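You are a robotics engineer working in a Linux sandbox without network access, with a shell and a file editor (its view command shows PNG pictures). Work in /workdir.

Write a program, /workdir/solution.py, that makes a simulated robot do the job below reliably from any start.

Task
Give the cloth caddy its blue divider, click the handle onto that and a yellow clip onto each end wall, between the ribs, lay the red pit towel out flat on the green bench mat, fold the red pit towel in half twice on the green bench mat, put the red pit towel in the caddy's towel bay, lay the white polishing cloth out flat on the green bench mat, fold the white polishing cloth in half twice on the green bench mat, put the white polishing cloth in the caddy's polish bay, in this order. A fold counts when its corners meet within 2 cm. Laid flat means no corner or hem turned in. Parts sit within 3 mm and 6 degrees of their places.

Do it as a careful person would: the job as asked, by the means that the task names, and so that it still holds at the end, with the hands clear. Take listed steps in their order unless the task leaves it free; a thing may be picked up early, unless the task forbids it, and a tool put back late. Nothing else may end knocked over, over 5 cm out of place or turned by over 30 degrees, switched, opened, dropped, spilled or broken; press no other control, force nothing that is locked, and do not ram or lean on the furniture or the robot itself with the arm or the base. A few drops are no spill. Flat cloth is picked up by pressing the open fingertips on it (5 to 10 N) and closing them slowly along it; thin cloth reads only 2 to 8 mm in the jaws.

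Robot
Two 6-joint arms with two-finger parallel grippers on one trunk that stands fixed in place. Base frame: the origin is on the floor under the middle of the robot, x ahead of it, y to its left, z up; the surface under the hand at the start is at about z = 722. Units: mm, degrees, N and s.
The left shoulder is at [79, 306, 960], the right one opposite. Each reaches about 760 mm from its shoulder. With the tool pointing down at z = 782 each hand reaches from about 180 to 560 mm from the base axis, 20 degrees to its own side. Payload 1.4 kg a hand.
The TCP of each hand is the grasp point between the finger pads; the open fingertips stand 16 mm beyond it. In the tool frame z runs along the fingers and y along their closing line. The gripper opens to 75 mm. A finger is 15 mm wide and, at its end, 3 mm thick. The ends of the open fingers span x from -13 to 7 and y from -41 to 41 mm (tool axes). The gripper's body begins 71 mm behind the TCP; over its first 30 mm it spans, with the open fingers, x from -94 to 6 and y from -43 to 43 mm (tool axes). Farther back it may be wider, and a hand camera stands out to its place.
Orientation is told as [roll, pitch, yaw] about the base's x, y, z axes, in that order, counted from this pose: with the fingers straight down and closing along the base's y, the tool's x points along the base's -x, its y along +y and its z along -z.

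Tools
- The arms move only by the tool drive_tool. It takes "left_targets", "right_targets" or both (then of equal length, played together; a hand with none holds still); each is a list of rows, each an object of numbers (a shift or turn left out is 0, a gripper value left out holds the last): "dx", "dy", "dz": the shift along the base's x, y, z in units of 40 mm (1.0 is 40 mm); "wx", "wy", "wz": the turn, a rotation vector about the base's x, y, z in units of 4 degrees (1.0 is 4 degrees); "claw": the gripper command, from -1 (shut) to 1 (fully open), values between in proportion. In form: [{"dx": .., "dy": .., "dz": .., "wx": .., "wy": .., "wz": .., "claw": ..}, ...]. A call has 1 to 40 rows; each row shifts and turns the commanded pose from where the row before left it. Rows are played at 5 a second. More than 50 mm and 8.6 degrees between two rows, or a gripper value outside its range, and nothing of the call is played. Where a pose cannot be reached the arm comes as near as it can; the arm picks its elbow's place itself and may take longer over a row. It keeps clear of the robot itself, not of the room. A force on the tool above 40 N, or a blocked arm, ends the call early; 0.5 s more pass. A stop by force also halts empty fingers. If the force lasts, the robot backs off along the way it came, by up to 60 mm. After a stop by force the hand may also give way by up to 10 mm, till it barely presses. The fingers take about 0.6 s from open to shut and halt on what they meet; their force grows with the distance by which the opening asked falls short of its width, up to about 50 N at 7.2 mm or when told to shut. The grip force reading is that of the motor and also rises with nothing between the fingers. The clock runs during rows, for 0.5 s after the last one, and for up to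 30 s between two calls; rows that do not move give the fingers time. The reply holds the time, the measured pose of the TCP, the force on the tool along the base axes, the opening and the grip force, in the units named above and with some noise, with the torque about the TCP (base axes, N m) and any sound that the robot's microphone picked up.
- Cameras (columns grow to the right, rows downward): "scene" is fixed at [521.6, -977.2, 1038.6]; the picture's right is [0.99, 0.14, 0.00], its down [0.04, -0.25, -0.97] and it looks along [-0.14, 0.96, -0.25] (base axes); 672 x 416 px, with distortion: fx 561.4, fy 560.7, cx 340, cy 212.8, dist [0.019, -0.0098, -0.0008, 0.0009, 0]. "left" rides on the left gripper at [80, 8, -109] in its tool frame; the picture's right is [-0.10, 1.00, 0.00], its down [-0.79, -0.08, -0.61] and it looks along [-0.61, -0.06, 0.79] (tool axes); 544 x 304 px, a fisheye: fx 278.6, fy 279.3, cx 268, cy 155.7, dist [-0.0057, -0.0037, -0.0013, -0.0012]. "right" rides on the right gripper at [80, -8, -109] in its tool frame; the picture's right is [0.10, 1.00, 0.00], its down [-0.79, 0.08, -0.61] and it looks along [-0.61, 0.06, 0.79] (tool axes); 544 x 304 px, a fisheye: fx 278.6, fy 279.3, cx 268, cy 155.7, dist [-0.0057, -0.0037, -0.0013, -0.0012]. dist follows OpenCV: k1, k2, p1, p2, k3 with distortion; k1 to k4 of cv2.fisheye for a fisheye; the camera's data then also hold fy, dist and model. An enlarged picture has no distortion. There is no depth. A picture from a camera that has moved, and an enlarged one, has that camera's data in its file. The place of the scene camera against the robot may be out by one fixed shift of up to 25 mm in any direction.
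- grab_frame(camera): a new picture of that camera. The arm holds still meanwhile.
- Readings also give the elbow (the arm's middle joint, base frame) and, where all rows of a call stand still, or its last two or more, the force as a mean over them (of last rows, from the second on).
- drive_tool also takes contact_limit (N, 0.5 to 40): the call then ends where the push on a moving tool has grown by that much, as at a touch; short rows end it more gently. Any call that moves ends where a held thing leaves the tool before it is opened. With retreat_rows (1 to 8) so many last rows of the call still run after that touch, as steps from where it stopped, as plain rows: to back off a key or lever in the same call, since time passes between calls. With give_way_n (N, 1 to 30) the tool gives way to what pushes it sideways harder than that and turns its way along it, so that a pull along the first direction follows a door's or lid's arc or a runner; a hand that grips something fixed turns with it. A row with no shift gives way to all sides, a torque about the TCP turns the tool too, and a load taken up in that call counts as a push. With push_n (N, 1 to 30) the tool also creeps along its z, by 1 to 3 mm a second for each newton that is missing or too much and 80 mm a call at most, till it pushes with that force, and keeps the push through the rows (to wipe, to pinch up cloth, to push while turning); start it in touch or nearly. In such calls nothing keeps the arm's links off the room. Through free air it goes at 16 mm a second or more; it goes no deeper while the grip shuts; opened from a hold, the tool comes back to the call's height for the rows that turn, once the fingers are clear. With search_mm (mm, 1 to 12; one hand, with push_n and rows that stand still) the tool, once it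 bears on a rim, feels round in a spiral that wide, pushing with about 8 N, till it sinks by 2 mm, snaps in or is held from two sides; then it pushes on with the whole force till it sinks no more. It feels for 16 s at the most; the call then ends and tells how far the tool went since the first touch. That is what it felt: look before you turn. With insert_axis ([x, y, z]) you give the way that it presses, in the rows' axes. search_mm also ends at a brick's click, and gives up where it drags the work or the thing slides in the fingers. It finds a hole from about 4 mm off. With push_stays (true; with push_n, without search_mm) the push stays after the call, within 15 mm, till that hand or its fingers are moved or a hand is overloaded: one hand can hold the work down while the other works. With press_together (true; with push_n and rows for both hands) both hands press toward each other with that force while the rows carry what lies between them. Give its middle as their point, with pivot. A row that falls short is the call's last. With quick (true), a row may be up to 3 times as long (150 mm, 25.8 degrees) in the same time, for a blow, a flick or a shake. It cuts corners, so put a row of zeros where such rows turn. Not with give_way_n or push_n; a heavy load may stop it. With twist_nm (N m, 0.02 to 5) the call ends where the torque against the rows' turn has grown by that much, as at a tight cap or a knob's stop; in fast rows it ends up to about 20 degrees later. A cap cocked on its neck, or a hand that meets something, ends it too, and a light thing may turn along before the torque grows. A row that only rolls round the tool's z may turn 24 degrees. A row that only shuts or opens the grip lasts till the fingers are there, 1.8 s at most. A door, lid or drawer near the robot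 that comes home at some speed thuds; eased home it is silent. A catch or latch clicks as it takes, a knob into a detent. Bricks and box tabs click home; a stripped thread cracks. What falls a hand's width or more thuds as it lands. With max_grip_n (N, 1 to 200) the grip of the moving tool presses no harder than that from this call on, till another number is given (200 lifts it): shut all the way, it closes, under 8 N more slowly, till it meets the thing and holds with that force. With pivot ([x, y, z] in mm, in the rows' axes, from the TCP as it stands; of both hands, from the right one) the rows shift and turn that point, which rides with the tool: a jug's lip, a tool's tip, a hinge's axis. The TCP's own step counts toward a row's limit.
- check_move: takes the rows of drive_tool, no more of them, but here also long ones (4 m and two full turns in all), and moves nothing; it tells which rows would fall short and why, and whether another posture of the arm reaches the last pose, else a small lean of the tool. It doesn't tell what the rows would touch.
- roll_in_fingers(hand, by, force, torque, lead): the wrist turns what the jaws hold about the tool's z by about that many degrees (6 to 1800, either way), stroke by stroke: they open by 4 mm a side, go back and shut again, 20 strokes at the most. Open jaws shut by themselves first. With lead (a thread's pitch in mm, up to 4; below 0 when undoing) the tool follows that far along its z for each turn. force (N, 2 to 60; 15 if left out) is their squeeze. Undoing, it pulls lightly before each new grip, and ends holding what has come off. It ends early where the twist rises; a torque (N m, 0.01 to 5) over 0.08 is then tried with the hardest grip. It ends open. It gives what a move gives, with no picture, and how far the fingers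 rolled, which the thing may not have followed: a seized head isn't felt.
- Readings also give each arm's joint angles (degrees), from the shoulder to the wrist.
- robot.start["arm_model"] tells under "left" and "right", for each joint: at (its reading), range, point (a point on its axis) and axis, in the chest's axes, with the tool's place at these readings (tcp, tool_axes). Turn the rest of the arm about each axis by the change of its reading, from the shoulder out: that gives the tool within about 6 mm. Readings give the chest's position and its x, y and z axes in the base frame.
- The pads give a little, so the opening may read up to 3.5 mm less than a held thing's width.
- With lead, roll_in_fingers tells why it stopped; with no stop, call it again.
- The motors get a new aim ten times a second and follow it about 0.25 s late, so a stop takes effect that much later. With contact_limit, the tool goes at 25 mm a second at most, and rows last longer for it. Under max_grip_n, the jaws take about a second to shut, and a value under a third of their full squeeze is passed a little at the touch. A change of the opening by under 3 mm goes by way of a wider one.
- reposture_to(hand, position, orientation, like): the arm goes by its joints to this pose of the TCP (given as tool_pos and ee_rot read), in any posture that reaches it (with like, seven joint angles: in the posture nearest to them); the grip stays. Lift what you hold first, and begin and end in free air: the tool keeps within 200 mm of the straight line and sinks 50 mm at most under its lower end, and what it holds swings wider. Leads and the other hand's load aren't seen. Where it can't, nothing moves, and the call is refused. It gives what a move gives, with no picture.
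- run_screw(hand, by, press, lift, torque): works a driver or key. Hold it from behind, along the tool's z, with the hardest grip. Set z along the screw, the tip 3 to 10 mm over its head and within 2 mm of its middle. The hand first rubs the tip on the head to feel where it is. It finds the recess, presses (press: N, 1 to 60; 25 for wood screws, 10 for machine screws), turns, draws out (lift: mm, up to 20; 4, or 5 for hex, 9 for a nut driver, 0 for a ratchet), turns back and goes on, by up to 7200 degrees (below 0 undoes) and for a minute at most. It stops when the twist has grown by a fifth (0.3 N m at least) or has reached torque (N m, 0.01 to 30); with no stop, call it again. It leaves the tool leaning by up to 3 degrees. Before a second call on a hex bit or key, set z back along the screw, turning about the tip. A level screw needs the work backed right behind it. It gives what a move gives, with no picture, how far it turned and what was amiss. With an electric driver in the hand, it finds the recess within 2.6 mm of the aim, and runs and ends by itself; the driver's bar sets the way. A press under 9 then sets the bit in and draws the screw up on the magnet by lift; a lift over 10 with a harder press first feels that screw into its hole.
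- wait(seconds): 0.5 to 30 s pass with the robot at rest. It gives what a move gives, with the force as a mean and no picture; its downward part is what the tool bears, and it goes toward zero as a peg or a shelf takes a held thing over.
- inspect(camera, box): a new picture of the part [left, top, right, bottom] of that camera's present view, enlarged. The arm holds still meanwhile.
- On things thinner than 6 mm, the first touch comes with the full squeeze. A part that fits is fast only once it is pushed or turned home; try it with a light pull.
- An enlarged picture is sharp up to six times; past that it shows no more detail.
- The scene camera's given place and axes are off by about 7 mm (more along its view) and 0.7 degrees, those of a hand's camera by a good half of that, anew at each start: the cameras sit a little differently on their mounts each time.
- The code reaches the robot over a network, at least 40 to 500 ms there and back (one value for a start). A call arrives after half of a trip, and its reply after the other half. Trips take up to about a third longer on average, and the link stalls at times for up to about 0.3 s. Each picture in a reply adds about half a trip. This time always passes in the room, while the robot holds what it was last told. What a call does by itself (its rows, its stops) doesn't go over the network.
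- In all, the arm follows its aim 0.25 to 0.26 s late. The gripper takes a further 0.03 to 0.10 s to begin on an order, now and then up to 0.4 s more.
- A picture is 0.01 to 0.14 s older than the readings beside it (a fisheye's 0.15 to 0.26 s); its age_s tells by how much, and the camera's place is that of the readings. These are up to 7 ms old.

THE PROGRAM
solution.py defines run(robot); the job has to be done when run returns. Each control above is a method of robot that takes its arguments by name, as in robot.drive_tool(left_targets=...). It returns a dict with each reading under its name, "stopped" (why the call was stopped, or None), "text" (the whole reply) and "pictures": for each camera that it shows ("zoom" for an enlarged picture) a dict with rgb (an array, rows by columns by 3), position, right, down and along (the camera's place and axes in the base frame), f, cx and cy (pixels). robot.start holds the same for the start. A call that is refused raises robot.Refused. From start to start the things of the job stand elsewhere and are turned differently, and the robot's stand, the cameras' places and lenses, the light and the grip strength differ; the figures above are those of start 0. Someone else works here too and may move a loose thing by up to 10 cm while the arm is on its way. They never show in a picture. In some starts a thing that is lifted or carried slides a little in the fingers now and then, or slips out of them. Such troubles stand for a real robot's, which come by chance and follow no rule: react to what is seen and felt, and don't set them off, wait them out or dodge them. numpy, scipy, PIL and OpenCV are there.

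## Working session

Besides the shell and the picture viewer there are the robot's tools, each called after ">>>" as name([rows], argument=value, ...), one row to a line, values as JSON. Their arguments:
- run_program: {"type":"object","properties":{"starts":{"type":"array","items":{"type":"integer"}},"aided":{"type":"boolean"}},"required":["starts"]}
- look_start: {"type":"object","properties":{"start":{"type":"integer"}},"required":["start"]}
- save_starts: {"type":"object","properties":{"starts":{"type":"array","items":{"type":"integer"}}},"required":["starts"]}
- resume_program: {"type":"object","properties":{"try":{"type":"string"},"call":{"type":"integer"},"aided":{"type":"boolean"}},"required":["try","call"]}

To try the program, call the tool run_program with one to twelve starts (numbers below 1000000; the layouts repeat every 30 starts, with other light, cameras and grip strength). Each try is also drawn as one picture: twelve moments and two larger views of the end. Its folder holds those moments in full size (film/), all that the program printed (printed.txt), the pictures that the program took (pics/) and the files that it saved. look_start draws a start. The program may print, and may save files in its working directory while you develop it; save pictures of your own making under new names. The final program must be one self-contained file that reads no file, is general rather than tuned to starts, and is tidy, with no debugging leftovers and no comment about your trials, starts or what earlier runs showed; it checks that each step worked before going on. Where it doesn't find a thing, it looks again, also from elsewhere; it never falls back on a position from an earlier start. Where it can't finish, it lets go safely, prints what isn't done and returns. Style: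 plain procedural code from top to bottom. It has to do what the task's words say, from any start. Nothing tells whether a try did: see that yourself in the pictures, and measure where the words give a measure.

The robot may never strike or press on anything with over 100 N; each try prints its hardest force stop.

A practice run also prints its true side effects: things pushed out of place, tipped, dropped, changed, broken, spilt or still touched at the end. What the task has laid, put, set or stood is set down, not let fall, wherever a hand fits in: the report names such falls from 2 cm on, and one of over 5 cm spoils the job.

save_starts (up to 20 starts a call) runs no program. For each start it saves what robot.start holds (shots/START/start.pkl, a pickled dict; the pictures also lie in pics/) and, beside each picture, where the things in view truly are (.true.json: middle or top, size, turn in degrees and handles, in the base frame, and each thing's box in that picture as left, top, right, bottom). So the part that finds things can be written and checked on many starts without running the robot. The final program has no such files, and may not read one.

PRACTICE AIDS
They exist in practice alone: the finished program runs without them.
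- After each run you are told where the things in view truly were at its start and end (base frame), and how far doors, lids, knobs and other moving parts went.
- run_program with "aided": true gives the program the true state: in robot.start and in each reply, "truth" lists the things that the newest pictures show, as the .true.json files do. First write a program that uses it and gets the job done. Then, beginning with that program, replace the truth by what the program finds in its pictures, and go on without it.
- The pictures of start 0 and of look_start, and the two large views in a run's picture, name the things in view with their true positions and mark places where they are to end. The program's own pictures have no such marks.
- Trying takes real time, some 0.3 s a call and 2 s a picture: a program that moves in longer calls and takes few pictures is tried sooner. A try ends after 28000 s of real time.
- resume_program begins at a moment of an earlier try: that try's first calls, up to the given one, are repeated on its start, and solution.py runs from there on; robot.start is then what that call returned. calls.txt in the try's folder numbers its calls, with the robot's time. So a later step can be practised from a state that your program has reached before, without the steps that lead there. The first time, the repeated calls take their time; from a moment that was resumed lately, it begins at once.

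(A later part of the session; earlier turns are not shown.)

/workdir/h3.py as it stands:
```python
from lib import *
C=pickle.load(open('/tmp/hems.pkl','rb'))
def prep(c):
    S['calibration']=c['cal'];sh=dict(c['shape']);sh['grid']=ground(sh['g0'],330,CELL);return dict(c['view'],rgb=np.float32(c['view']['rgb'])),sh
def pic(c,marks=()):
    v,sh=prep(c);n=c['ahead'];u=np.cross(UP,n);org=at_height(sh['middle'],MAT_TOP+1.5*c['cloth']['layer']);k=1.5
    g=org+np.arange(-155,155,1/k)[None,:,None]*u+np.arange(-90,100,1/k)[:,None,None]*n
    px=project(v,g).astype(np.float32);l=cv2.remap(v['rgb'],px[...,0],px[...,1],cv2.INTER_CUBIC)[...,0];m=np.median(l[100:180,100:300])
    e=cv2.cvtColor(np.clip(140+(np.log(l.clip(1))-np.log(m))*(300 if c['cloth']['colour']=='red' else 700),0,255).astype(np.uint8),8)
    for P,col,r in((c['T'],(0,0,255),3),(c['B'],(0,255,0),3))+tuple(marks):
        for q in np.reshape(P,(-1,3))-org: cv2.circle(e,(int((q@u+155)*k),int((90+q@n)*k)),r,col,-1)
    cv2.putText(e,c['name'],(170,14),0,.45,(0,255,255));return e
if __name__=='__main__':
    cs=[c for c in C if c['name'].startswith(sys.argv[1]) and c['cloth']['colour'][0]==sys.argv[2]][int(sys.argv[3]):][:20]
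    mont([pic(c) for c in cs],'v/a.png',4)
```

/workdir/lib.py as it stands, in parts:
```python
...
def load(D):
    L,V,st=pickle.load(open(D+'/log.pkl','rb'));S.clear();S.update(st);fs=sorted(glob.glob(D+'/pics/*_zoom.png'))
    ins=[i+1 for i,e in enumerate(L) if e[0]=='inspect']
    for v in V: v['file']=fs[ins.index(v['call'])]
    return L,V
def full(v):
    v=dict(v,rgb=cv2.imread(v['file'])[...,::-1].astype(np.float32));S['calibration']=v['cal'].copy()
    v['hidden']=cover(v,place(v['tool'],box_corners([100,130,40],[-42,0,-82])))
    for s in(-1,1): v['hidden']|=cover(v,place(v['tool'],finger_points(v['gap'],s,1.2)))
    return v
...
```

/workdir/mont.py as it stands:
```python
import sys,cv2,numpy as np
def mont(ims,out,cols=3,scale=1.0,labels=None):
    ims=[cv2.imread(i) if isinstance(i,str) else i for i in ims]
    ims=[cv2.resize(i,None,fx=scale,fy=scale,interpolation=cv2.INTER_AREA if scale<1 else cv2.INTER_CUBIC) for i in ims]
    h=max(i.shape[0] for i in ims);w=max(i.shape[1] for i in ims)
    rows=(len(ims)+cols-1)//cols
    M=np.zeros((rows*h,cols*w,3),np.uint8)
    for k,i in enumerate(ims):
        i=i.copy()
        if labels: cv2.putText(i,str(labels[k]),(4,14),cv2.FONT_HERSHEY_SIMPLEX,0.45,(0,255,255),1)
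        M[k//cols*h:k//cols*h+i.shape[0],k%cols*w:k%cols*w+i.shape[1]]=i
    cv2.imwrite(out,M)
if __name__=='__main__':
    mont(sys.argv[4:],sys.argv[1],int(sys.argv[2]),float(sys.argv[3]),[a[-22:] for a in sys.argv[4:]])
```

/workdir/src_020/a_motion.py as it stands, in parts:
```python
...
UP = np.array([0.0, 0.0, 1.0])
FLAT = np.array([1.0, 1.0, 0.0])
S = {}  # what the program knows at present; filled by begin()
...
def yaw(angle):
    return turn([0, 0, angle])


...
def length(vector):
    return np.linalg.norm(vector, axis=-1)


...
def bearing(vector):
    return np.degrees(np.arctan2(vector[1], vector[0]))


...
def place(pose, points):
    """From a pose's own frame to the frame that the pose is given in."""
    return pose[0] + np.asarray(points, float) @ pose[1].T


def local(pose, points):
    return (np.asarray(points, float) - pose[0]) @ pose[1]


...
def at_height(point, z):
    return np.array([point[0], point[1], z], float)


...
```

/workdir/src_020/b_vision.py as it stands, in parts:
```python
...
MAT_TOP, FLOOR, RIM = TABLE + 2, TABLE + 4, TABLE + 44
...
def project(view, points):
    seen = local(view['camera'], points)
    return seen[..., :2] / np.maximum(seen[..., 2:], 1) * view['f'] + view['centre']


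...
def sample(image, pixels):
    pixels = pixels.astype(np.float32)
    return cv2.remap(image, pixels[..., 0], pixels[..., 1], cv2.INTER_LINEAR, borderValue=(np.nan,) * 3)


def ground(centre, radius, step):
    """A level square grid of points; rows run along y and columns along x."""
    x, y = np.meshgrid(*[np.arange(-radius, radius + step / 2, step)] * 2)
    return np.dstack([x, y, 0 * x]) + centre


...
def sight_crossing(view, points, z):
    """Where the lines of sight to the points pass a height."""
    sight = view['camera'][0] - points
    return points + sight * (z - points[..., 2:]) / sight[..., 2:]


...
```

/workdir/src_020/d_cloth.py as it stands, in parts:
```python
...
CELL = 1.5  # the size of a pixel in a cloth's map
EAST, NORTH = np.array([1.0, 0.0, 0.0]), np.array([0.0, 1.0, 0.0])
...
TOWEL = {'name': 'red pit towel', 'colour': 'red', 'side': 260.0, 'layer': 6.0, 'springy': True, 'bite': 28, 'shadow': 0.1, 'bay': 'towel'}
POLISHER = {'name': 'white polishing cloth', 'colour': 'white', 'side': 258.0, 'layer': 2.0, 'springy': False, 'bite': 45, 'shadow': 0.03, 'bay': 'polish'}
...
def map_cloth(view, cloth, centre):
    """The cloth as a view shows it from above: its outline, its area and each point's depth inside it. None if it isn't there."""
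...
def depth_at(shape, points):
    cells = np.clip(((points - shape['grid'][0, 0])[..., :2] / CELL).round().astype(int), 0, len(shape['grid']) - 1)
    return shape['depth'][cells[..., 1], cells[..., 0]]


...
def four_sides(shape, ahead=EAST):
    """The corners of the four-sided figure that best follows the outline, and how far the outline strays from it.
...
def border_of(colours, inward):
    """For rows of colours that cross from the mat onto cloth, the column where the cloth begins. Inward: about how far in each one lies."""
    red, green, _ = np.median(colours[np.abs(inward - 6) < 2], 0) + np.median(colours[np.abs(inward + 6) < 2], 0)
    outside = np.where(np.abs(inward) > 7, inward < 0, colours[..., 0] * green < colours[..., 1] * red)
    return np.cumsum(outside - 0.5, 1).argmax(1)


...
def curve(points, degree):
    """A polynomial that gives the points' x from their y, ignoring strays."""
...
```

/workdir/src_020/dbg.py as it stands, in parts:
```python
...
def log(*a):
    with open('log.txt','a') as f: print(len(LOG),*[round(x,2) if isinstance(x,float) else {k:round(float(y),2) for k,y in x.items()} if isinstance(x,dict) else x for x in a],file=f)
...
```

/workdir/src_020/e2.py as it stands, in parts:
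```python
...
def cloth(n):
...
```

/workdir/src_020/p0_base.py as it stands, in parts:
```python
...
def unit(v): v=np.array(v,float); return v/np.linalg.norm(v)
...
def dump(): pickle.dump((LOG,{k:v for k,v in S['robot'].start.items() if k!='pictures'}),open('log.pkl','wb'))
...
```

View /workdir/v/a.png

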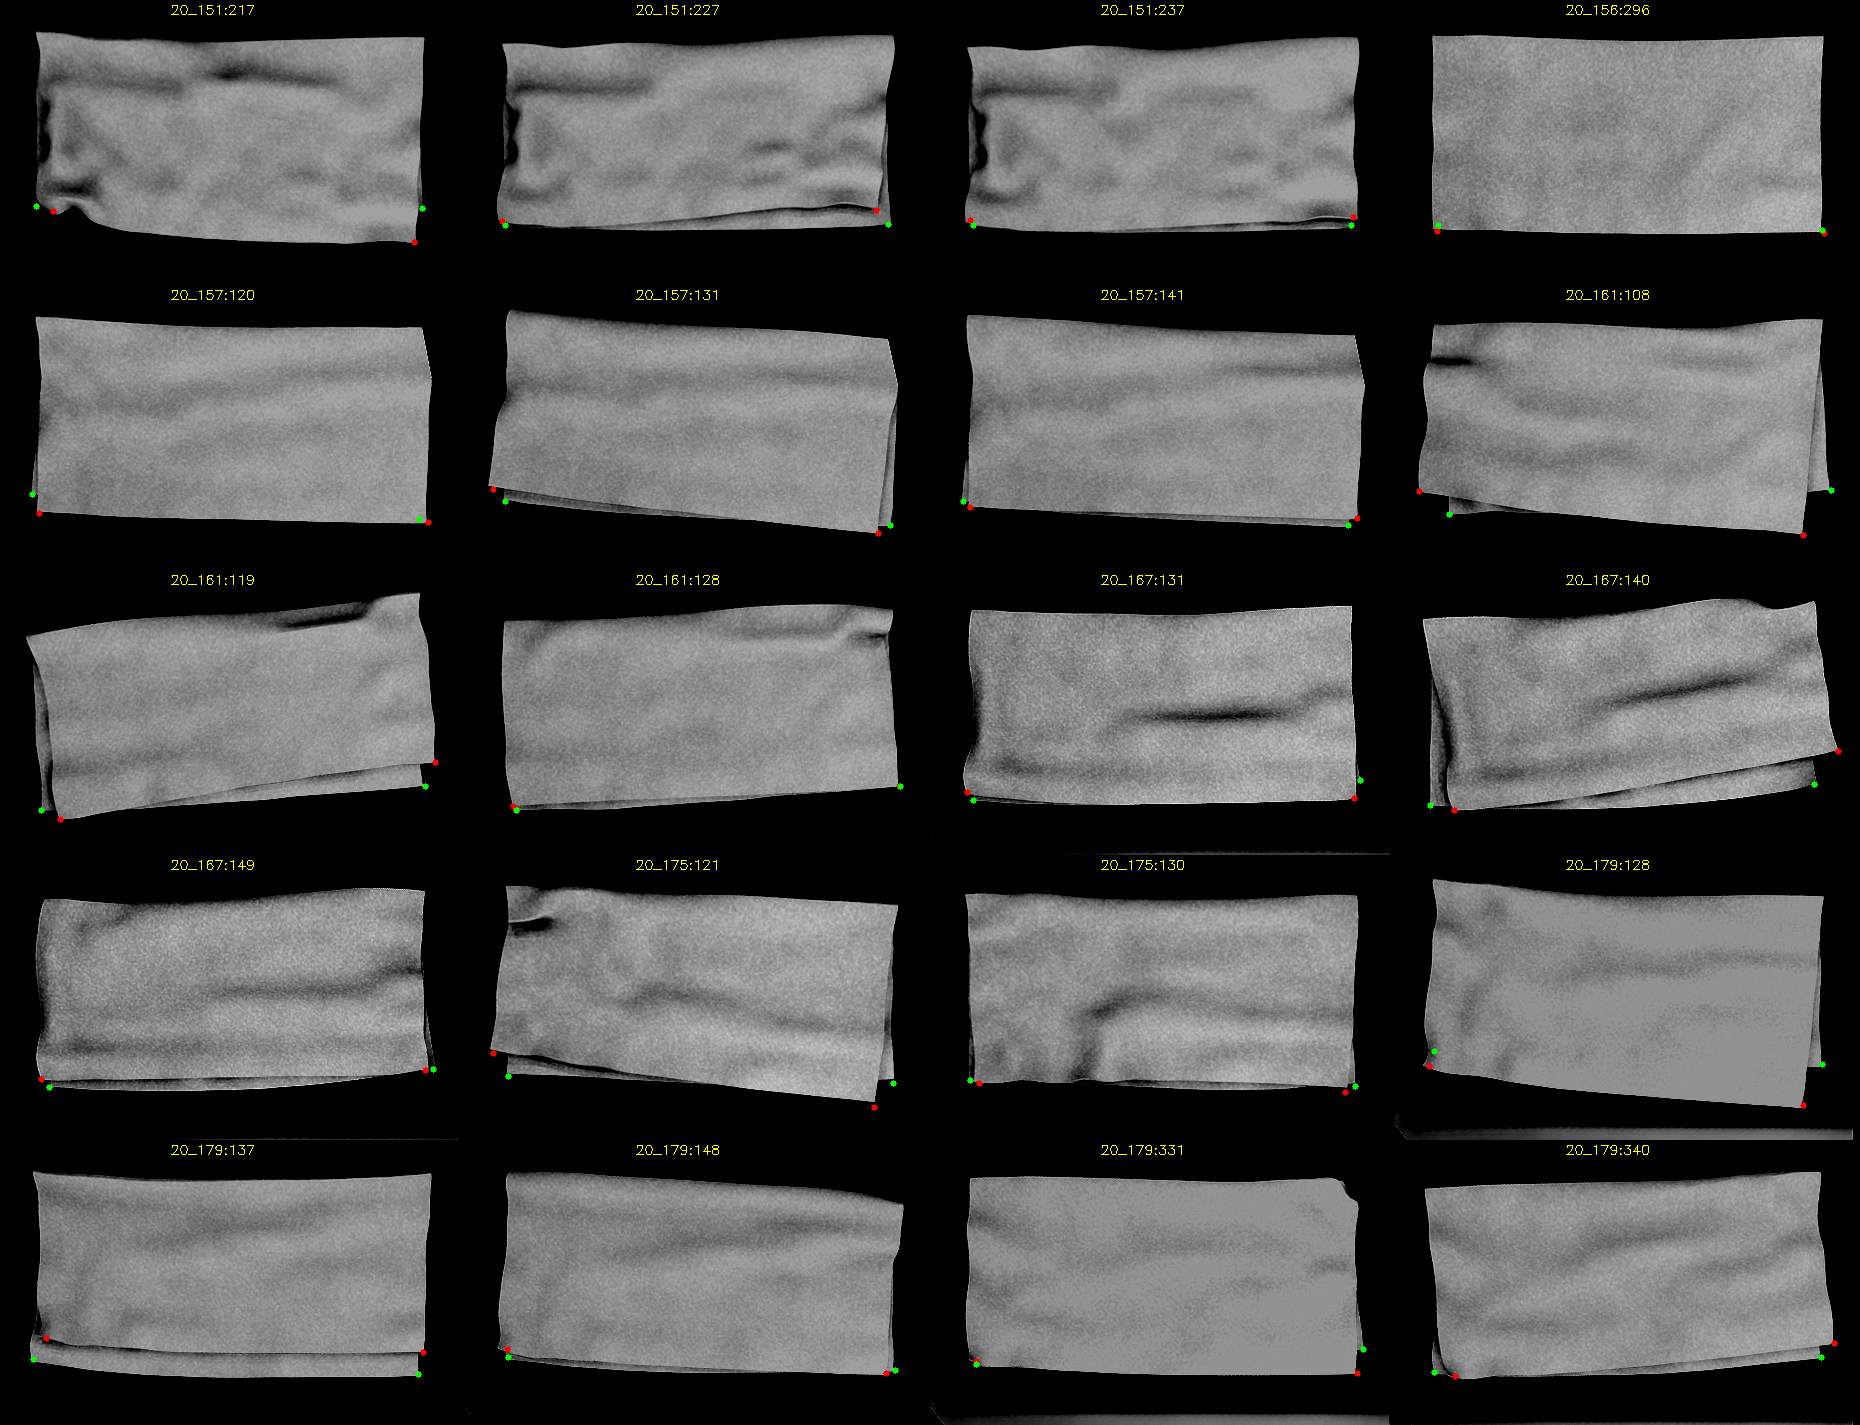

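```bash
cd /workdir; cat > h4.py <<'E'
from h3 import *
P=dict(red=.08,white=.035,base=.4,w=3,ins=300,tol=5,bow=.004)
def top_edge(view, shape, cloth, start, end, most):
    along, depths = unit(end - start), np.arange(-36, 70, 0.5)
    grid = start + np.arange(6, length(end - start) - 5)[:, None, None] * along + depths[:, None] * np.cross(UP, along)
    colours = cv2.blur(np.nan_to_num(sample(view['rgb'], project(view, grid))), (1, 5))[2::4]
    grid = grid[2::4]
    border = depths[border_of(colours, depths - depths[(depth_at(shape, grid) > 0).argmax(1), None])]
    light = cv2.GaussianBlur(np.log(colours @ np.float32([2, 0, 1]) + 30), (7, 1), 1)
    sharp, soft = (np.roll(light, -span, 1) - np.roll(light, span, 1) for span in (P['w'], 3*P['w']))
    inset = depths - border[:, None]
    steps = np.clip((sharp - np.maximum(soft, 0) / 3) / P[cloth['colour']], -0.3, 1) - inset / P['ins'] - np.maximum(inset - most, 0) / 25
    steps = np.where(inset<6,np.minimum(steps,np.roll(cv2.morphologyEx(light, cv2.MORPH_BLACKHAT, np.ones((1, 21))), 3, 1)/P[cloth['colour']]*2),steps)
    scores = cv2.dilate(np.where(inset < 2.5, P['base'] * (np.abs(inset) < 1.5), steps), np.ones((1, P['tol'])))
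    scores = cv2.blur(scores,(3,1))
    share, stations = np.linspace(0, 1, len(grid)), np.arange(len(grid))
    curves = np.mgrid[-24:58:1.0, -24:58:1.0, -9:10:1.5].reshape(3, -1).T
    curves = curves[(np.abs(curves[:, 0] - curves[:, 1]) < 1.1 * len(grid))&(np.abs(curves[:,2])<len(grid)/6)]
    paths = curves @ [1 - share, share, 4 * share * (1 - share)]
    total = scores[stations, (2 * (paths - depths[0])).round().astype(int)].mean(1) - P['bow'] * np.abs(curves[:, 2])
    path = paths[total.argmax()]
    base=grid[:,72]
    return base + np.outer(border, np.cross(UP, along)), base + np.outer(path, np.cross(UP, along))
def hems(view, shape, cloth, ahead):
    corners = four_sides(shape, ahead)[0] + 1.5*cloth['layer'] * UP
    pose = (corners[0] + corners[3]) / 2, yaw(bearing(corners[0] - corners[3]) - 90)
    border, top, bottom = local(pose, shape['outline']), [], []
    excess = np.maximum(np.ptp(border[:, :2], axis=0) * [2, 1] - cloth['side'], 0)
    outline, edge = (local(pose, points)[2:-2] for points in top_edge(view, shape, cloth, corners[3], corners[0], excess[0] + 24))
    MARK[:]=[(place(pose,edge),(255,0,255),1)]
    edge, ends, slip = curve(edge, 2), [], 0
    for side in (2, 0):
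        outer, inner = (local(pose, points) for points in top_edge(view, shape, cloth, corners[side], corners[side + 1], excess[1] + 12))
        MARK.append((place(pose,inner),(255,255,0),1))
        ends.append(curve(inner[:,1::-1],2)(edge(np.median(inner[:, 1]))))
        near = inner[:,0]>-70
        slip += (side!=0 and -1 or 1)*np.maximum(0,np.percentile(np.abs(outer[near,1]) - np.abs(inner[near, 1]),70))*1.2
    for y in np.linspace(*ends, 3):
        inner = np.clip(y, ends[0] + 14+max(slip,0), ends[1] - 14+min(slip,0))
        crease = border[np.abs(border[:, 1] - inner) < 8, 0].min(initial=-90)
        near=np.argsort(np.abs(outline[:,1]-inner))[:5]
        shown=np.median(outline[near,0]-edge(outline[near,1]))
        hidden = min(0, cloth['side'] - 6 + 2 * crease - 2*edge(inner))
        top.append([edge(y), y, 0])
        bottom.append([edge(inner)+(shown if shown > 2 else hidden), y + slip, 0])
    return place(pose, top), place(pose, bottom)
MARK=[]
def ev(show=True,cs=C):
    E={};bad=[]
    for c in cs:
        v,sh=prep(c);t,b=hems(v,sh,c['cloth'],c['ahead']);u=unit((t[2]-t[0])*FLAT);B=np.c_[np.cross(u,UP),u]
        tr=((c['B']-c['T'])@B).ravel();e=((b-t)[::2]@B).ravel()-tr;te=((t[::2]-c['T'])@B).ravel();E.setdefault((c['cloth']['colour'],c['ahead'][0]),[]).append(np.r_[e,te])
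        if abs(e).max()>9:
            bad.append(pic(c,tuple(MARK)))
            if show: print(c['name'],c['cloth']['colour'][0],'true',tr.round(),'err',e.round(),'top err',te.round())
    for k,e in E.items(): e=np.array(e);print(k,len(e),np.median(e,0),'rms',np.sqrt((e.clip(-20,20)**2).mean(0)))
    if show: mont(bad[-20:],'v/a.png',4)
if __name__=='__main__': ev()
E
time python3 h4.py
```

```text
18_101:129 w true [ 7.0 -0.0  4.0  6.0] err [  1.0  -8.0   2.0 -14.0] top err [-2.0  4.0 -2.0  7.0]
18_101:138 w true [7.0 0.0 4.0 3.0] err [  1.0 -10.0   2.0 -13.0] top err [-2.0  4.0 -2.0  7.0]
18_101:289 w true [-16.0  -3.0   3.0  -6.0] err [  7.0  -7.0 -14.0  -3.0] top err [ 1.0 -0.0  4.0  6.0]
18_101:301 w true [14.0  2.0  3.0  4.0] err [  3.0 -10.0  -8.0 -13.0] top err [-1.0  4.0  3.0  8.0]
18_101:314 w true [11.0 -0.0  3.0 -1.0] err [  5.0  -8.0 -10.0  -8.0] top err [-3.0  2.0  2.0  7.0]
18_107:100 w true [ 4.0 -2.0  1.0  2.0] err [ -6.0   1.0 -10.0  -3.0] top err [5.0 3.0 5.0 2.0]
18_107:108 w true [ 5.0 -2.0  3.0  1.0] err [  1.0   2.0 -16.0  -2.0] top err [-0.0  2.0  8.0  4.0]
18_107:118 w true [ 5.0 -2.0  3.0  1.0] err [  1.0   2.0 -15.0  -1.0] top err [-0.0  2.0  7.0  3.0]
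18_107:128 w true [ 5.0 -2.0  3.0  1.0] err [  1.0   1.0 -15.0  -3.0] top err [-1.0  3.0  7.0  4.0]
18_107:138 w true [ 5.0 -2.0  3.0  1.0] err [  1.0   0.0 -15.0  -4.0] top err [-1.0  1.0  8.0  4.0]
18_107:149 w true [ 5.0 -2.0  3.0  1.0] err [  1.0   1.0 -15.0  -3.0] top err [-0.0  5.0  8.0  4.0]
18_107:233 w true [10.0  8.0 -7.0  9.0] err [  1.0 -14.0   3.0 -16.0] top err [ 3.0 15.0  3.0  2.0]
18_107:281 w true [ 3.0 -3.0  6.0 -1.0] err [-1.0 -7.0  0.0 -9.0] top err [ 5.0 19.0  3.0  5.0]
18_119:232 w true [-1.0 -2.0  3.0  3.0] err [ -3.0   1.0 -10.0  -3.0] top err [1.0 6.0 5.0 5.0]
18_119:240 w true [-3.0 -5.0  3.0  5.0] err [-13.0   3.0 -12.0  -7.0] top err [6.0 4.0 8.0 5.0]
18_90:81 r true [ -7.0 -15.0  24.0 -17.0] err [ -4.0  -8.0  -2.0 -10.0] top err [2.0 1.0 1.0 3.0]
18_90:117 r true [  5.0   1.0  13.0 -13.0] err [-7.0 -1.0 -2.0 13.0] top err [ 3.0 -8.0  0.0  3.0]
18_90:129 r true [  5.0   2.0  12.0 -15.0] err [-4.0 -2.0  1.0 15.0] top err [ 3.0 -8.0 -3.0  3.0]
18_90:140 r true [  5.0   3.0  13.0 -14.0] err [-4.0 -3.0 -2.0 15.0] top err [ 2.0 -7.0 -2.0  4.0]
18_91:120 w true [12.0  1.0  5.0  4.0] err [ -2.0  -0.0 -11.0  -4.0] top err [ 1.0  8.0  4.0 10.0]
18_91:128 w true [12.0  0.0  5.0  4.0] err [ -2.0  -1.0 -11.0  -5.0] top err [ 2.0 13.0  4.0  9.0]
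18_92:99 r true [ 5.0  0.0 12.0 -0.0] err [  0.0 -10.0  -1.0 -10.0] top err [-1.0 -2.0 -2.0  1.0]
18_92:119 r true [ 5.0  0.0 12.0 -0.0] err [  0.0 -10.0  -2.0 -10.0] top err [-2.0 -3.0  0.0  2.0]
18_96:95 r true [ 9.0 -2.0 17.0  1.0] err [ -1.0  -9.0  -1.0 -12.0] top err [1.0 3.0 1.0 5.0]
18_96:106 r true [ 5.0 -2.0 15.0 -0.0] err [ -1.0  -8.0  -1.0 -10.0] top err [ 0.0  4.0 -1.0  4.0]
18_96:115 r true [ 6.0 -1.0 13.0 -1.0] err [ 1.0 -9.0 -0.0 -9.0] top err [-2.0  3.0 -1.0  5.0]
18_96:127 r true [ 6.0 -1.0 14.0 -0.0] err [ 0.0 -8.0 -0.0 -9.0] top err [-1.0  3.0 -0.0  5.0]
18_96:138 r true [ 5.0 -2.0 13.0  1.0] err [ -0.0  -8.0   0.0 -10.0] top err [-1.0  2.0 -1.0  6.0]
18_96:151 r true [ 5.0 -1.0 13.0  1.0] err [ -0.0  -8.0   0.0 -11.0] top err [-1.0  2.0 -1.0  5.0]
18_97:211 w true [ -5.0 -17.0  27.0 -22.0] err [-1.0 10.0  4.0 10.0] top err [  3.0 -15.0   3.0  -1.0]
18_97:249 w true [ 4.0 -4.0  2.0  0.0] err [ 1.0 -5.0 -5.0 -9.0] top err [ 1.0 -1.0  9.0  6.0]
18_97:268 w true [ 4.0 -4.0  2.0  0.0] err [  1.0  -7.0  -5.0 -11.0] top err [ 1.0 -2.0  9.0  6.0]
18_98:217 r true [39.0 11.0 35.0  9.0] err [ -1.0 -25.0   2.0 -23.0] top err [ 2.0 11.0  4.0  6.0]
18_98:225 r true [36.0 14.0 24.0  4.0] err [ -4.0 -16.0   0.0  -6.0] top err [-0.0  7.0  3.0  6.0]
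18_98:233 r true [31.0 26.0 27.0  2.0] err [ 36.0 -23.0  -4.0  -1.0] top err [-41.0 -18.0   4.0   4.0]
18_98:242 r true [25.0 22.0 21.0  1.0] err [ 38.0 -18.0  -4.0   0.0] top err [-50.0 -23.0   5.0   5.0]
18_98:250 r true [21.0 20.0 18.0  3.0] err [ 45.0 -14.0  -5.0  -2.0] top err [-58.0 -33.0   5.0   5.0]
19_120:197 r true [-11.0  -3.0   8.0  -4.0] err [ 9.0 -6.0  2.0 -6.0] top err [-1.0  0.0 -3.0  1.0]
19_120:221 r true [-13.0  -0.0   0.0  -1.0] err [-32.0  -6.0  -2.0  -8.0] top err [23.0 -4.0  1.0  2.0]
19_120:229 r true [-22.0   3.0 -10.0  -0.0] err [-47.0  -3.0  12.0  -8.0] top err [32.0 -4.0 -1.0 -0.0]
19_121:203 w true [ 8.0 -3.0 -1.0  4.0] err [  6.0  -4.0  -3.0 -11.0] top err [2.0 1.0 4.0 7.0]
19_122:149 r true [-11.0  -4.0  -3.0  -1.0] err [ 5.0 -7.0 -9.0 -9.0] top err [1.0 0.0 3.0 4.0]
19_123:100 w true [-12.0 -17.0   3.0 -14.0] err [  9.0  -9.0  -0.0 -12.0] top err [ 0.0 -1.0  3.0 -2.0]
19_123:123 w true [ -8.0 -16.0   4.0 -15.0] err [  8.0 -10.0  -2.0 -11.0] top err [ 1.0 -0.0  3.0 -3.0]
19_127:249 w true [-8.0 -7.0 -7.0 -4.0] err [ 9.0 -0.0  9.0 -3.0] top err [-1.0 -6.0  2.0  1.0]
19_127:283 w true [ -8.0 -10.0  -8.0  -2.0] err [19.0  2.0 28.0 -5.0] top err [-14.0 -11.0 -17.0   2.0]
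19_130:234 r true [-7.0  1.0 -8.0  4.0] err [  1.0  -9.0   1.0 -12.0] top err [ 3.0 12.0  2.0  3.0]
19_131:172 w true [ -1.0  10.0 -24.0   7.0] err [  0.0 -19.0  -2.0 -16.0] top err [1.0 4.0 2.0 5.0]
19_131:195 w true [ -2.0   5.0 -10.0   4.0] err [25.0 -5.0 20.0 -5.0] top err [-22.0   5.0 -11.0  10.0]
19_131:218 w true [-2.0  5.0 -8.0  5.0] err [ 26.0  -9.0  17.0 -10.0] top err [-22.0   5.0  -9.0  11.0]
19_137:113 w true [-30.0  -4.0  -8.0  -4.0] err [12.0 -5.0 11.0 -5.0] top err [ 2.0 -0.0  2.0  0.0]
19_137:122 w true [-82.0  -1.0 -40.0  -1.0] err [13.0  3.0 29.0  2.0] top err [ 2.0 -2.0  4.0 -1.0]
19_137:267 w true [ 26.0  21.0 -14.0  19.0] err [-0.0 -3.0  9.0 -5.0] top err [4.0 0.0 4.0 1.0]
19_137:280 w true [ 26.0  20.0 -12.0  18.0] err [ 0.0 -4.0 10.0 -6.0] top err [ 5.0 -1.0  4.0  3.0]
19_137:298 w true [ 25.0  19.0 -11.0  15.0] err [ 2.0 -5.0 10.0 -4.0] top err [ 3.0 -0.0  2.0  3.0]
19_137:306 w true [ 16.0  12.0 -10.0  15.0] err [-14.0  -1.0  11.0  -4.0] top err [17.0 -0.0  3.0  6.0]
19_144:148 r true [13.0 -0.0 23.0 -2.0] err [ -2.0 -10.0  -4.0  -7.0] top err [4.0 2.0 6.0 5.0]
19_145:155 w true [-3.0 -9.0 12.0 -1.0] err [  5.0  -0.0 -10.0  -8.0] top err [ 5.0 -0.0 12.0  7.0]
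19_145:179 w true [ -5.0 -12.0  -2.0   4.0] err [  6.0   2.0   2.0 -13.0] top err [1.0 1.0 3.0 6.0]
20_150:88 r true [16.0 13.0  3.0  8.0] err [ -3.0 -12.0   4.0  -7.0] top err [ 7.0 -3.0 -2.0  3.0]
20_150:162 r true [-29.0  -4.0 -13.0  -7.0] err [15.0  3.0 -5.0  6.0] top err [3.0 1.0 2.0 4.0]
20_151:217 w true [ -2.0 -11.0 -23.0   3.0] err [  5.0  -0.0  -1.0 -15.0] top err [ 3.0 -1.0 -2.0  2.0]
20_151:227 w true [ 3.0  2.0 10.0  7.0] err [-10.0  -4.0   5.0 -11.0] top err [11.0  4.0 -4.0 -1.0]
20_151:237 w true [ 3.0  2.0  5.0 -1.0] err [ -5.0 -16.0   2.0 -13.0] top err [9.0 7.0 1.0 3.0]
20_154:83 r true [-14.0  -2.0 -13.0  -3.0] err [-2.0  2.0  9.0  3.0] top err [ 1.0 -4.0  3.0 -0.0]
20_154:92 r true [ -8.0  -1.0 -14.0  -2.0] err [-1.0  1.0 12.0  2.0] top err [-1.0 -4.0  4.0  1.0]
20_156:70 r true [-28.0  -6.0 -14.0  -4.0] err [23.0  6.0 -1.0  4.0] top err [-0.0 -6.0 -1.0  0.0]
20_156:81 r true [-25.0  -6.0 -12.0  -4.0] err [27.0  6.0 -2.0  3.0] top err [-2.0 -5.0 -0.0 -1.0]
20_156:92 r true [-20.0  -3.0 -14.0  -2.0] err [22.0  3.0 -1.0  2.0] top err [-3.0 -8.0 -2.0  1.0]
20_156:296 w true [-4.0  1.0 -2.0 -1.0] err [ -7.0  -1.0 -12.0   1.0] top err [ 0.0 -5.0  1.0 -0.0]
20_157:120 w true [-13.0  -5.0  -2.0  -6.0] err [ -2.0   4.0 -14.0   5.0] top err [ 1.0 -6.0  2.0 -2.0]
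20_157:131 w true [ 7.0  9.0 -6.0  7.0] err [ 1.0  0.0 -9.0  1.0] top err [-1.0 -6.0  2.0 -1.0]
20_157:141 w true [-4.0 -5.0  5.0 -6.0] err [-12.0   5.0   2.0   5.0] top err [ 3.0 -9.0 -1.0 -1.0]
20_157:237 r true [-12.0  -6.0 -11.0  -7.0] err [-10.0   2.0   6.0   3.0] top err [-0.0 -2.0  6.0  1.0]
20_158:326 r true [-12.0   1.0 -14.0  -2.0] err [-4.0 -0.0 -9.0  2.0] top err [ -1.0 -37.0   2.0 -35.0]
20_158:339 r true [ -5.0   2.0 -14.0   1.0] err [-4.0 -1.0 -9.0  1.0] top err [  1.0 -39.0   7.0 -33.0]
20_158:350 r true [ -5.0   2.0 -14.0   1.0] err [-6.0 -1.0 -9.0  1.0] top err [  2.0 -39.0   7.0 -33.0]
20_161:204 r true [-18.0   3.0 -15.0   3.0] err [ 1.0 -2.0 -9.0 -2.0] top err [ 2.0 -5.0  2.0  0.0]
20_167:131 w true [  5.0   4.0 -12.0   4.0] err [-15.0 -14.0  -2.0 -15.0] top err [7.0 6.0 2.0 3.0]
20_167:149 w true [ 5.0  5.0 -1.0  5.0] err [ 1.0 -9.0  1.0 -9.0] top err [ 1.0  6.0  1.0 -1.0]
20_175:130 w true [-2.0 -6.0 -4.0  7.0] err [-1.0  4.0 -2.0 -9.0] top err [ 0.0  0.0 -4.0  7.0]
20_179:128 w true [-10.0   2.0 -28.0  10.0] err [ 0.0  7.0 -9.0 -2.0] top err [ 4.0 -4.0  4.0 -0.0]
20_179:137 w true [14.0 -8.0 15.0 -2.0] err [ 4.0 10.0  1.0  4.0] top err [  0.0 -10.0   1.0  -1.0]
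('white', np.float64(1.0)) 77 [ 0.7 -0.4  0.7 -4.4  2.0  1.1  2.9  4.7] rms [6.4 5.0 7.9 6.7 5.3 5.4 5.1 5.1]
('red', np.float64(1.0)) 48 [ 0.2 -7.2 -1.6 -7.2  0.6  1.3  0.4  3.7] rms [7.4 8.6 3.4 8.3 6.7 6.5 2.5 4.0]
('red', np.float64(-1.0)) 47 [ 0.6  0.3 -4.4  1.1  0.5 -3.8  2.1  0.9] rms [ 6.7  3.8  5.7  3.4  2.1 10.1  3.4 10.1]
('white', np.float64(-1.0)) 21 [-1.0 -0.2  0.6 -3.6  0.9 -4.0  1.0 -0.1] rms [6.2 6.5 5.5 7.2 4.2 5.4 2.1 2.4]
real	0m18.179s
user	0m31.644s
sys	0m3.221s
```

View /workdir/v/a.png

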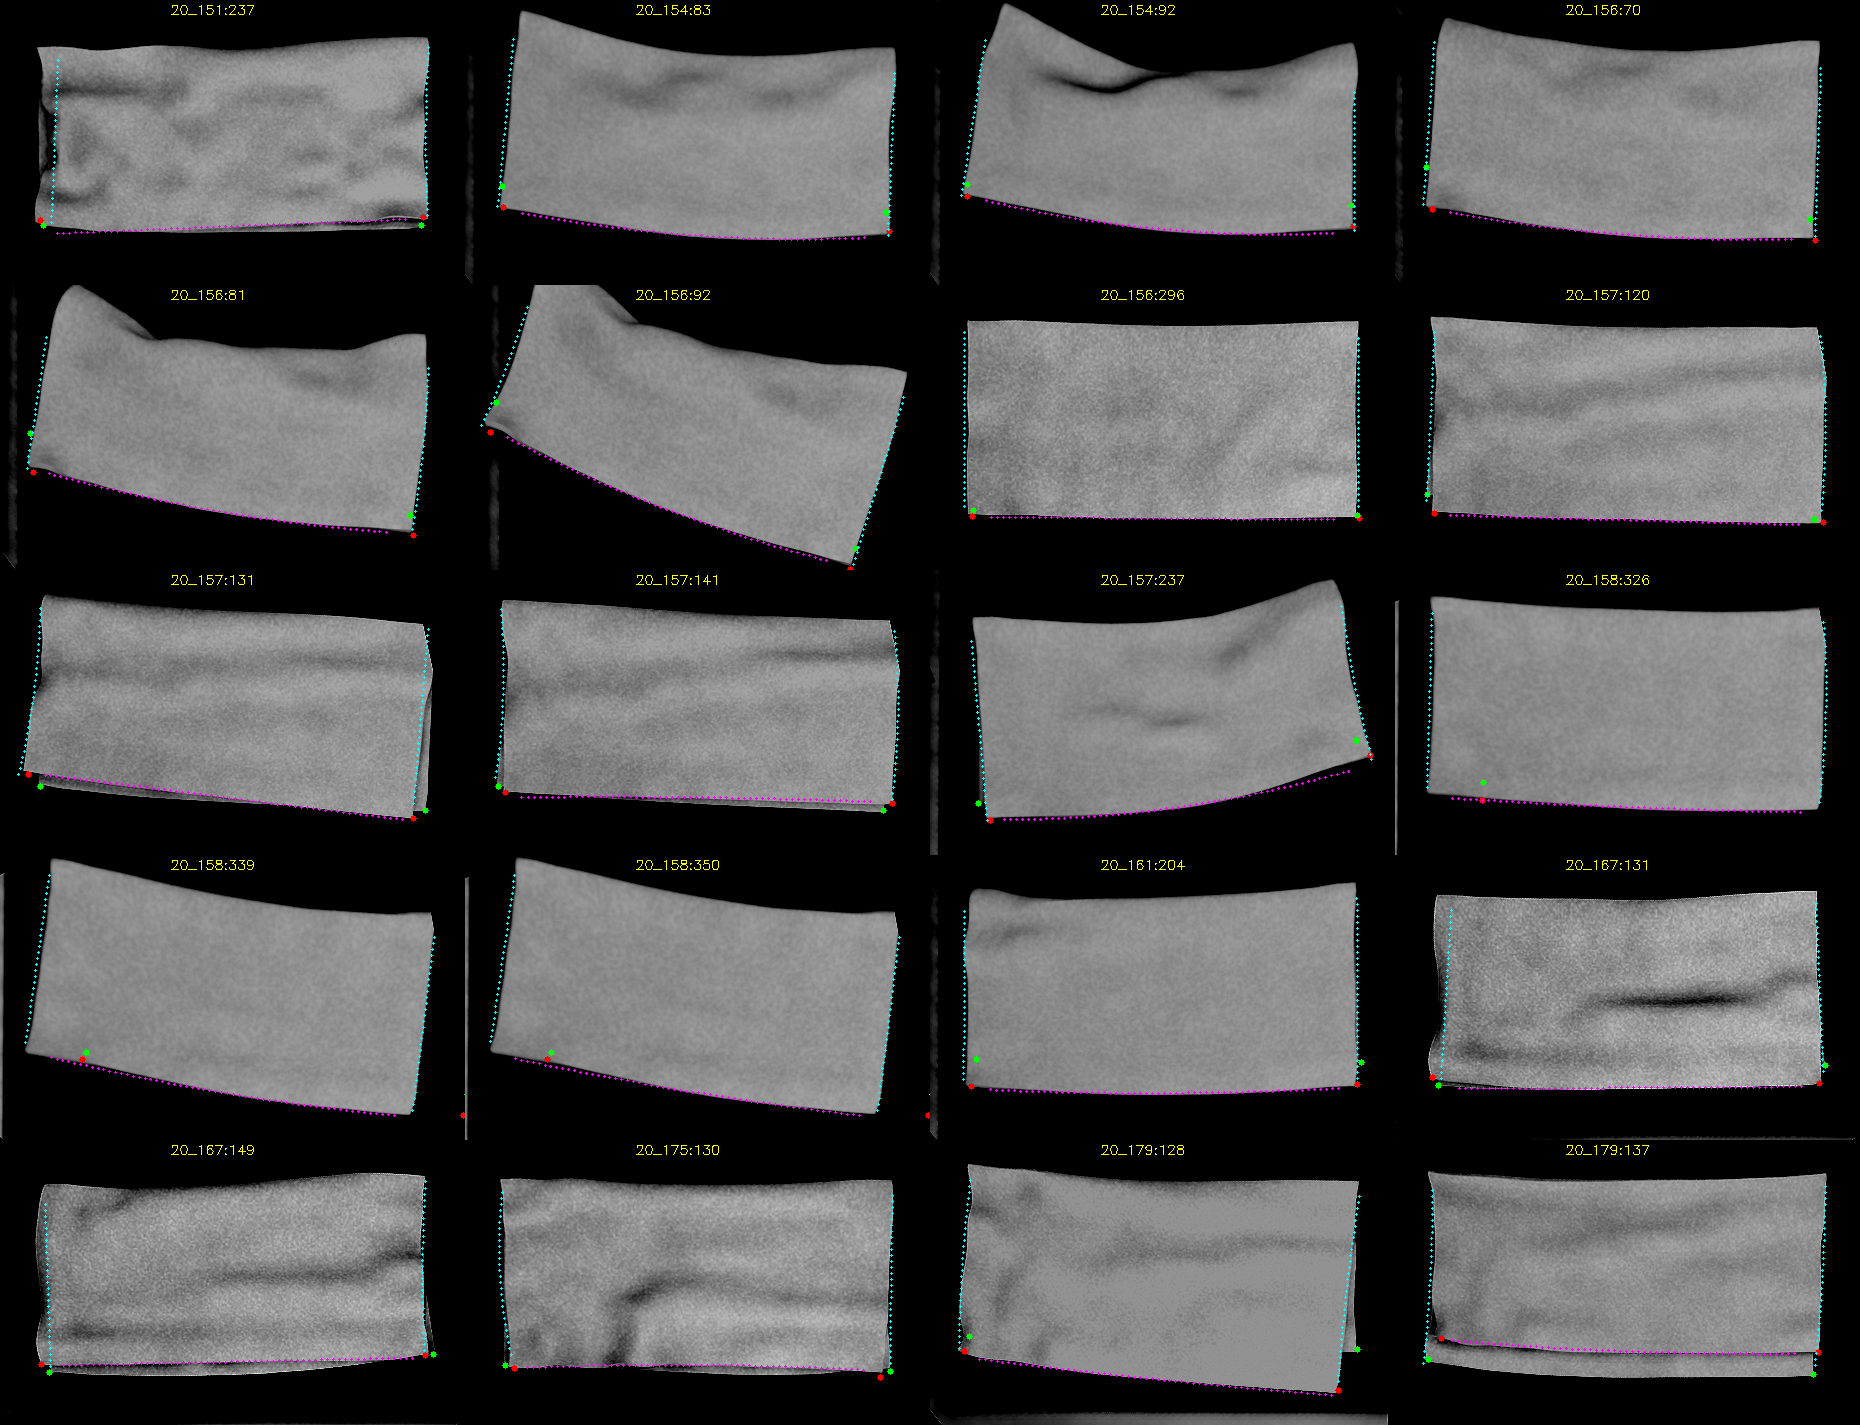

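```bash
cd /workdir; cat > h5.py <<'E'
from h3 import *
P=dict(red=.08,white=.035,base=.4,w=3,ins=300,tol=5,bow=.004,most=24,k=.45,c=0,bh=2)
def top_edge(view, shape, cloth, start, end, most):
    along, depths = unit(end - start), np.arange(-36, 70, 0.5)
    line = start + np.arange(6, length(end - start) - 5)[:, None] * along
    grid = line[:, None] + depths[:, None] * np.cross(UP, along)
    colours = cv2.blur(np.nan_to_num(sample(view['rgb'], project(view, grid))), (1, 5))[2::4]
    border = depths[border_of(colours, depths - depths[(depth_at(shape, grid[2::4]) > 0).argmax(1), None])]
    inset, light = depths - border[:, None], cv2.GaussianBlur(np.log(colours @ np.float32([2, 0, 1]) + 30), (7, 1), 1)
    sharp, soft = (np.roll(light, -span, 1) - np.roll(light, span, 1) for span in (P['w'], 3*P['w']))
    trough=P['bh']*np.roll(cv2.morphologyEx(light, cv2.MORPH_BLACKHAT, np.ones((1, 21))), 3, 1)+(inset>6)
    steps = np.clip(np.minimum(sharp - np.maximum(soft, 0) / 3,trough) / P[cloth['colour']], -0.3, 1) - inset / P['ins'] - np.maximum(inset - most, 0) / 25
    scores = cv2.blur(cv2.dilate(np.where(inset < 2.5, P['base'] * (inset > -1.5), steps), np.ones((1, P['tol']))),(3,1))
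    share, stations = np.linspace(0, 1, len(border)), np.arange(len(border))
    curves = np.mgrid[-24:58:1.0, -24:58:1.0, -9:10:1.5].reshape(3, -1).T
    curves = curves[(np.abs(curves[:, 0] - curves[:, 1]) < 0.9 * len(border))&(np.abs(curves[:,2])<len(border)/6)]
    paths = curves @ [1 - share, share, 4 * share * (1 - share)]
    total = scores[stations, (2 * (paths - depths[0])).round().astype(int)].mean(1) - P['bow'] * np.abs(curves[:, 2])
    return [line[2::4] + np.outer(path, np.cross(UP, along)) for path in (border, np.maximum(border, paths[total.argmax()]))]
def hems(view, shape, cloth, ahead):
    corners = four_sides(shape, ahead)[0] + 1.5*cloth['layer'] * UP
    pose = (corners[0] + corners[3]) / 2, yaw(bearing(corners[0] - corners[3]) - 90)
    border, margins = local(pose, shape['outline']), []
    outline, edge = (local(pose, points) for points in top_edge(view, shape, cloth, corners[3], corners[0], max(0, 2 * np.ptp(border[:, 0]) - cloth['side']) + P['most']))
    MARK[:]=[(place(pose,edge),(255,0,255),1)]
    ends = np.percentile(border[border[:, 0] > -70, 1], [2, 98])
    xs=[]
    for y in ends + [P.get('y',22), -P.get('y',22)]:
        near = np.argsort(np.abs(edge[:, 1] - y))[:5]
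        shown, width = np.median((outline - edge)[near, 0]), np.median(edge[near, 0]) - border[np.abs(border[:, 1] - y) < 8, 0].min()
        margins.append(shown if shown > 2 else min(0, cloth['side']-P['c'] - 2 * width));xs.append(np.median(edge[near, 0]))
    ex=np.array([[1.1,-.1],[-.1,1.1]])
    margins=ex@margins;xs=ex@xs
    slip = P['k'] * (margins[0] - margins[1])
    top = np.c_[xs, ends - [min(slip, 0), max(slip, 0)], [0, 0]]
    return place(pose, top), place(pose, top + np.c_[margins, [slip] * 2, [0, 0]])
MARK=[]
def ev(show=True,cs=C):
    E={};bad=[]
    for c in cs:
        v,sh=prep(c);t,b=hems(v,sh,c['cloth'],c['ahead']);u=unit((t[1]-t[0])*FLAT);B=np.c_[np.cross(u,UP),u]
        tr=((c['B']-c['T'])@B).ravel();e=((b-t)@B).ravel()-tr;te=((t-c['T'])@B).ravel();E.setdefault((c['cloth']['colour'],int(c['ahead'][0])),[]).append(np.r_[e,te])
        if abs(e).max()>12:
            if show: bad.append(pic(c,tuple(MARK)));print(c['name'],c['cloth']['colour'][0],tr.round().astype(int),e.round().astype(int))
    if show:
        for k,e in E.items(): e=np.array(e);print(k,len(e),np.median(e,0),'rms',np.sqrt((e.clip(-15,15)**2).mean(0)))
        mont(bad[-20:],'v/a.png',4)
    return np.array([np.sqrt((np.array(e)[:,[0,2]].clip(-15,15)**2).mean()) for e in E.values()]).round(2).tolist()
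if __name__=='__main__':
    print(ev())
    for k,vs in dict(white=(.025,.05),base=(.3,.5),most=(14,),c=(3,),y=(16,),bh=(4,)).items():
        for x in vs: o=dict(P);P[k]=x;print(k,x,ev(False));P.clear();P.update(o)
E
time python3 h5.py
```

```text
18_101:289 w [-16  -2   3  -6] [12  1 -4  5]
18_90:129 r [  4   2  12 -15] [-2 -3 -7 14]
18_90:140 r [  5   3  13 -14] [ -2  -3 -10  14]
18_98:233 r [31 26 27  2] [29 -6 -7 17]
18_98:242 r [25 22 21  1] [31  1 -8 19]
18_98:250 r [21 20 18  3] [ 40  11 -10  22]
19_120:221 r [-13  -1   0  -1] [13  1  0  1]
19_120:229 r [-22   0 -10  -2] [18 -2 11 -1]
19_122:134 r [-12  -3  -3  -1] [12  6 -3  4]
19_123:100 w [-12 -17   3 -14] [12 17 -3 14]
19_123:123 w [ -8 -16   4 -15] [ 8 16 -4 15]
19_123:136 w [ -2 -13   4 -15] [ 2 13 -4 15]
19_127:283 w [ -8 -10  -8  -2] [20  6 28 -2]
19_131:195 w [ -2   5 -10   4] [25  3 18  4]
19_131:218 w [-2  5 -8  5] [25  4 15  3]
19_137:113 w [-30  -5  -8  -4] [17 -1  9 -2]
19_137:122 w [-82  -1 -40  -1] [ 12 -28  37 -29]
19_137:306 w [ 16  12 -10  15] [-13 -11   9 -14]
19_145:155 w [-3 -9 12 -1] [  3   9 -12   1]
19_145:179 w [ -5 -12  -2   4] [ 8 14  1 -2]
20_150:78 r [16 17 -8 15] [-16 -14   2 -13]
20_150:153 r [-30  -5 -20  -5] [14  6  1  7]
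20_150:162 r [-29  -4 -13  -7] [25  8  1 10]
20_151:217 w [ -2 -11 -23   3] [ 4 22  0  7]
20_151:227 w [ 3  2 10  7] [ -5  -9   6 -16]
20_154:83 r [-14  -2 -13  -3] [ 5 -2 14 -1]
20_154:92 r [ -8  -1 -14  -2] [ 3 -2 14  0]
20_156:70 r [-28  -6 -14  -4] [29 11  3  9]
20_156:81 r [-25  -6 -12  -4] [26 11  3  9]
20_156:92 r [-20  -3 -14  -2] [21  9  3  8]
20_157:237 r [-12  -6 -11  -7] [-7 -3 13 -2]
20_158:61 r [-34  -8 -19  -7] [12  6  2  5]
('white', 1) 77 [ 0.6  2.0  1.1 -0.9  1.2 -1.0  2.4  2.8] rms [5.4 5.7 5.4 5.0 4.7 4.8 4.7 4.5]
('red', 1) 48 [ 0.1 -2.5 -0.8 -2.1 -0.0  0.4  0.7  4.0] rms [6.9 4.2 4.2 5.9 4.2 4.5 2.9 6.3]
('red', -1) 47 [ 5.2  4.4  0.5  3.9  1.8 -3.6  2.9 -2.2] rms [7.7 6.1 4.5 5.9 2.4 8.0 3.9 8.3]
('white', -1) 21 [ 0.9  2.6  0.4  0.3  1.4 -3.9  1.2 -1.0] rms [4.5 6.2 3.7 4.8 3.4 6.4 2.1 3.8]
[5.4, 5.7, 6.31, 4.14]
white 0.025 [6.02, 5.7, 6.31, 4.11]
white 0.05 [5.37, 5.7, 6.31, 4.08]
base 0.3 [5.97, 5.7, 6.31, 4.1]
base 0.5 [5.41, 5.7, 6.26, 4.17]
most 14 [5.4, 5.7, 6.31, 4.14]
c 3 [5.58, 5.46, 5.85, 4.31]
y 16 [5.36, 5.72, 6.11, 4.36]
bh 4 [5.37, 5.7, 6.31, 4.14]
real	1m39.147s
user	2m53.897s
sys	0m19.881s
```

```bash
cd /workdir; cat > s1.py <<'E'
from lib import *
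C=[]
for d in sorted(sum([glob.glob(f'runs/{b}_start*') for b in sys.argv[1:]],[])):
    L,Vs=load(d)
    for i,v in enumerate(Vs[:-1]):
        if 'cloth' in v and 'cal' in v and 'order' in v['cloth'] and 'look_closer' in Vs[i+1]['who']:
            c=dict(v['cloth']);c.update(TOWEL if c['colour']=='red' else POLISHER);j=i+1
            while j+1<len(Vs) and 'look_closer' in Vs[j+1]['who']: j+=1
            if 'cal' not in Vs[j]: continue
            shape=map_cloth(full(v),c,at_height(c['outline'].mean(0),MAT_TOP+1+2*c['layer']));w=full(Vs[j])
            strip=[x for x in Vs[:i] if 'cloth' in x and 'square_up' in x['who']][-1]['cloth']
            w['rgb']=w['rgb'].astype(np.uint8);shape.pop('view');shape['g0']=shape.pop('grid')[220,220];shape.pop('creases');shape['depth']=shape['depth'].astype(np.float16)
            C.append(dict(name=d[6:8]+'_'+d[14:]+':%d'%v['call'],view=w,shape=shape,cloth=c,O=np.array(c['own'])[c['order']],strip=strip['outline'],O0=np.array(strip['own'])[c['order']],cal=v['cal']))
pickle.dump(C,open('/tmp/stacks.pkl','wb'));print(len(C))
E
python3 s1.py 020
cat > s2.py <<'E'
from lib import *
C=pickle.load(open('/tmp/stacks.pkl','rb'))
def prep(c):
    S['calibration']=c['cal'];sh=dict(c['shape']);sh['grid']=ground(sh['g0'],330,CELL);return dict(c['view'],rgb=np.float32(c['view']['rgb'])),sh
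def gap(o): return length((o[:,None]-o)*FLAT).max()
def pic(c,marks=()):
    v,sh=prep(c);n=-EAST;u=-NORTH;org=at_height(sh['middle'],MAT_TOP+3*c['cloth']['layer']);k=1.6
    g=org+np.arange(-90,100,1/k)[None,:,None]*u+np.arange(-85,95,1/k)[:,None,None]*n
    px=project(v,g).astype(np.float32);l=cv2.remap(v['rgb'],px[...,0],px[...,1],cv2.INTER_CUBIC)[...,0];m=np.median(l[100:180,100:200])
    e=cv2.cvtColor(np.clip(170+(np.log(l.clip(1))-np.log(m))*(250 if c['cloth']['colour']=='red' else 500),0,255).astype(np.uint8),8)
    for P,col,r in tuple(zip(c['O'],((255,0,0),(0,255,0),(0,255,255),(0,0,255)),[3]*4))+tuple(marks):
        for q in sight_crossing(v,np.reshape(P,(-1,3)),org[2])-org: cv2.circle(e,(int((q@u+90)*k),int((85+q@n)*k)),r,col,-1)
    cv2.putText(e,c['name']+' g%d'%gap(c['O']),(60,12),0,.45,(0,255,255));return e
if __name__=='__main__':
    cs=[c for c in C if c['cloth']['colour'][0]==sys.argv[1]][:30]
    mont([pic(c) for c in cs],'v/a.png',6)
E
python3 s2.py w; cp v/a.png v/b.png; python3 s2.py r
```

```text
33
```

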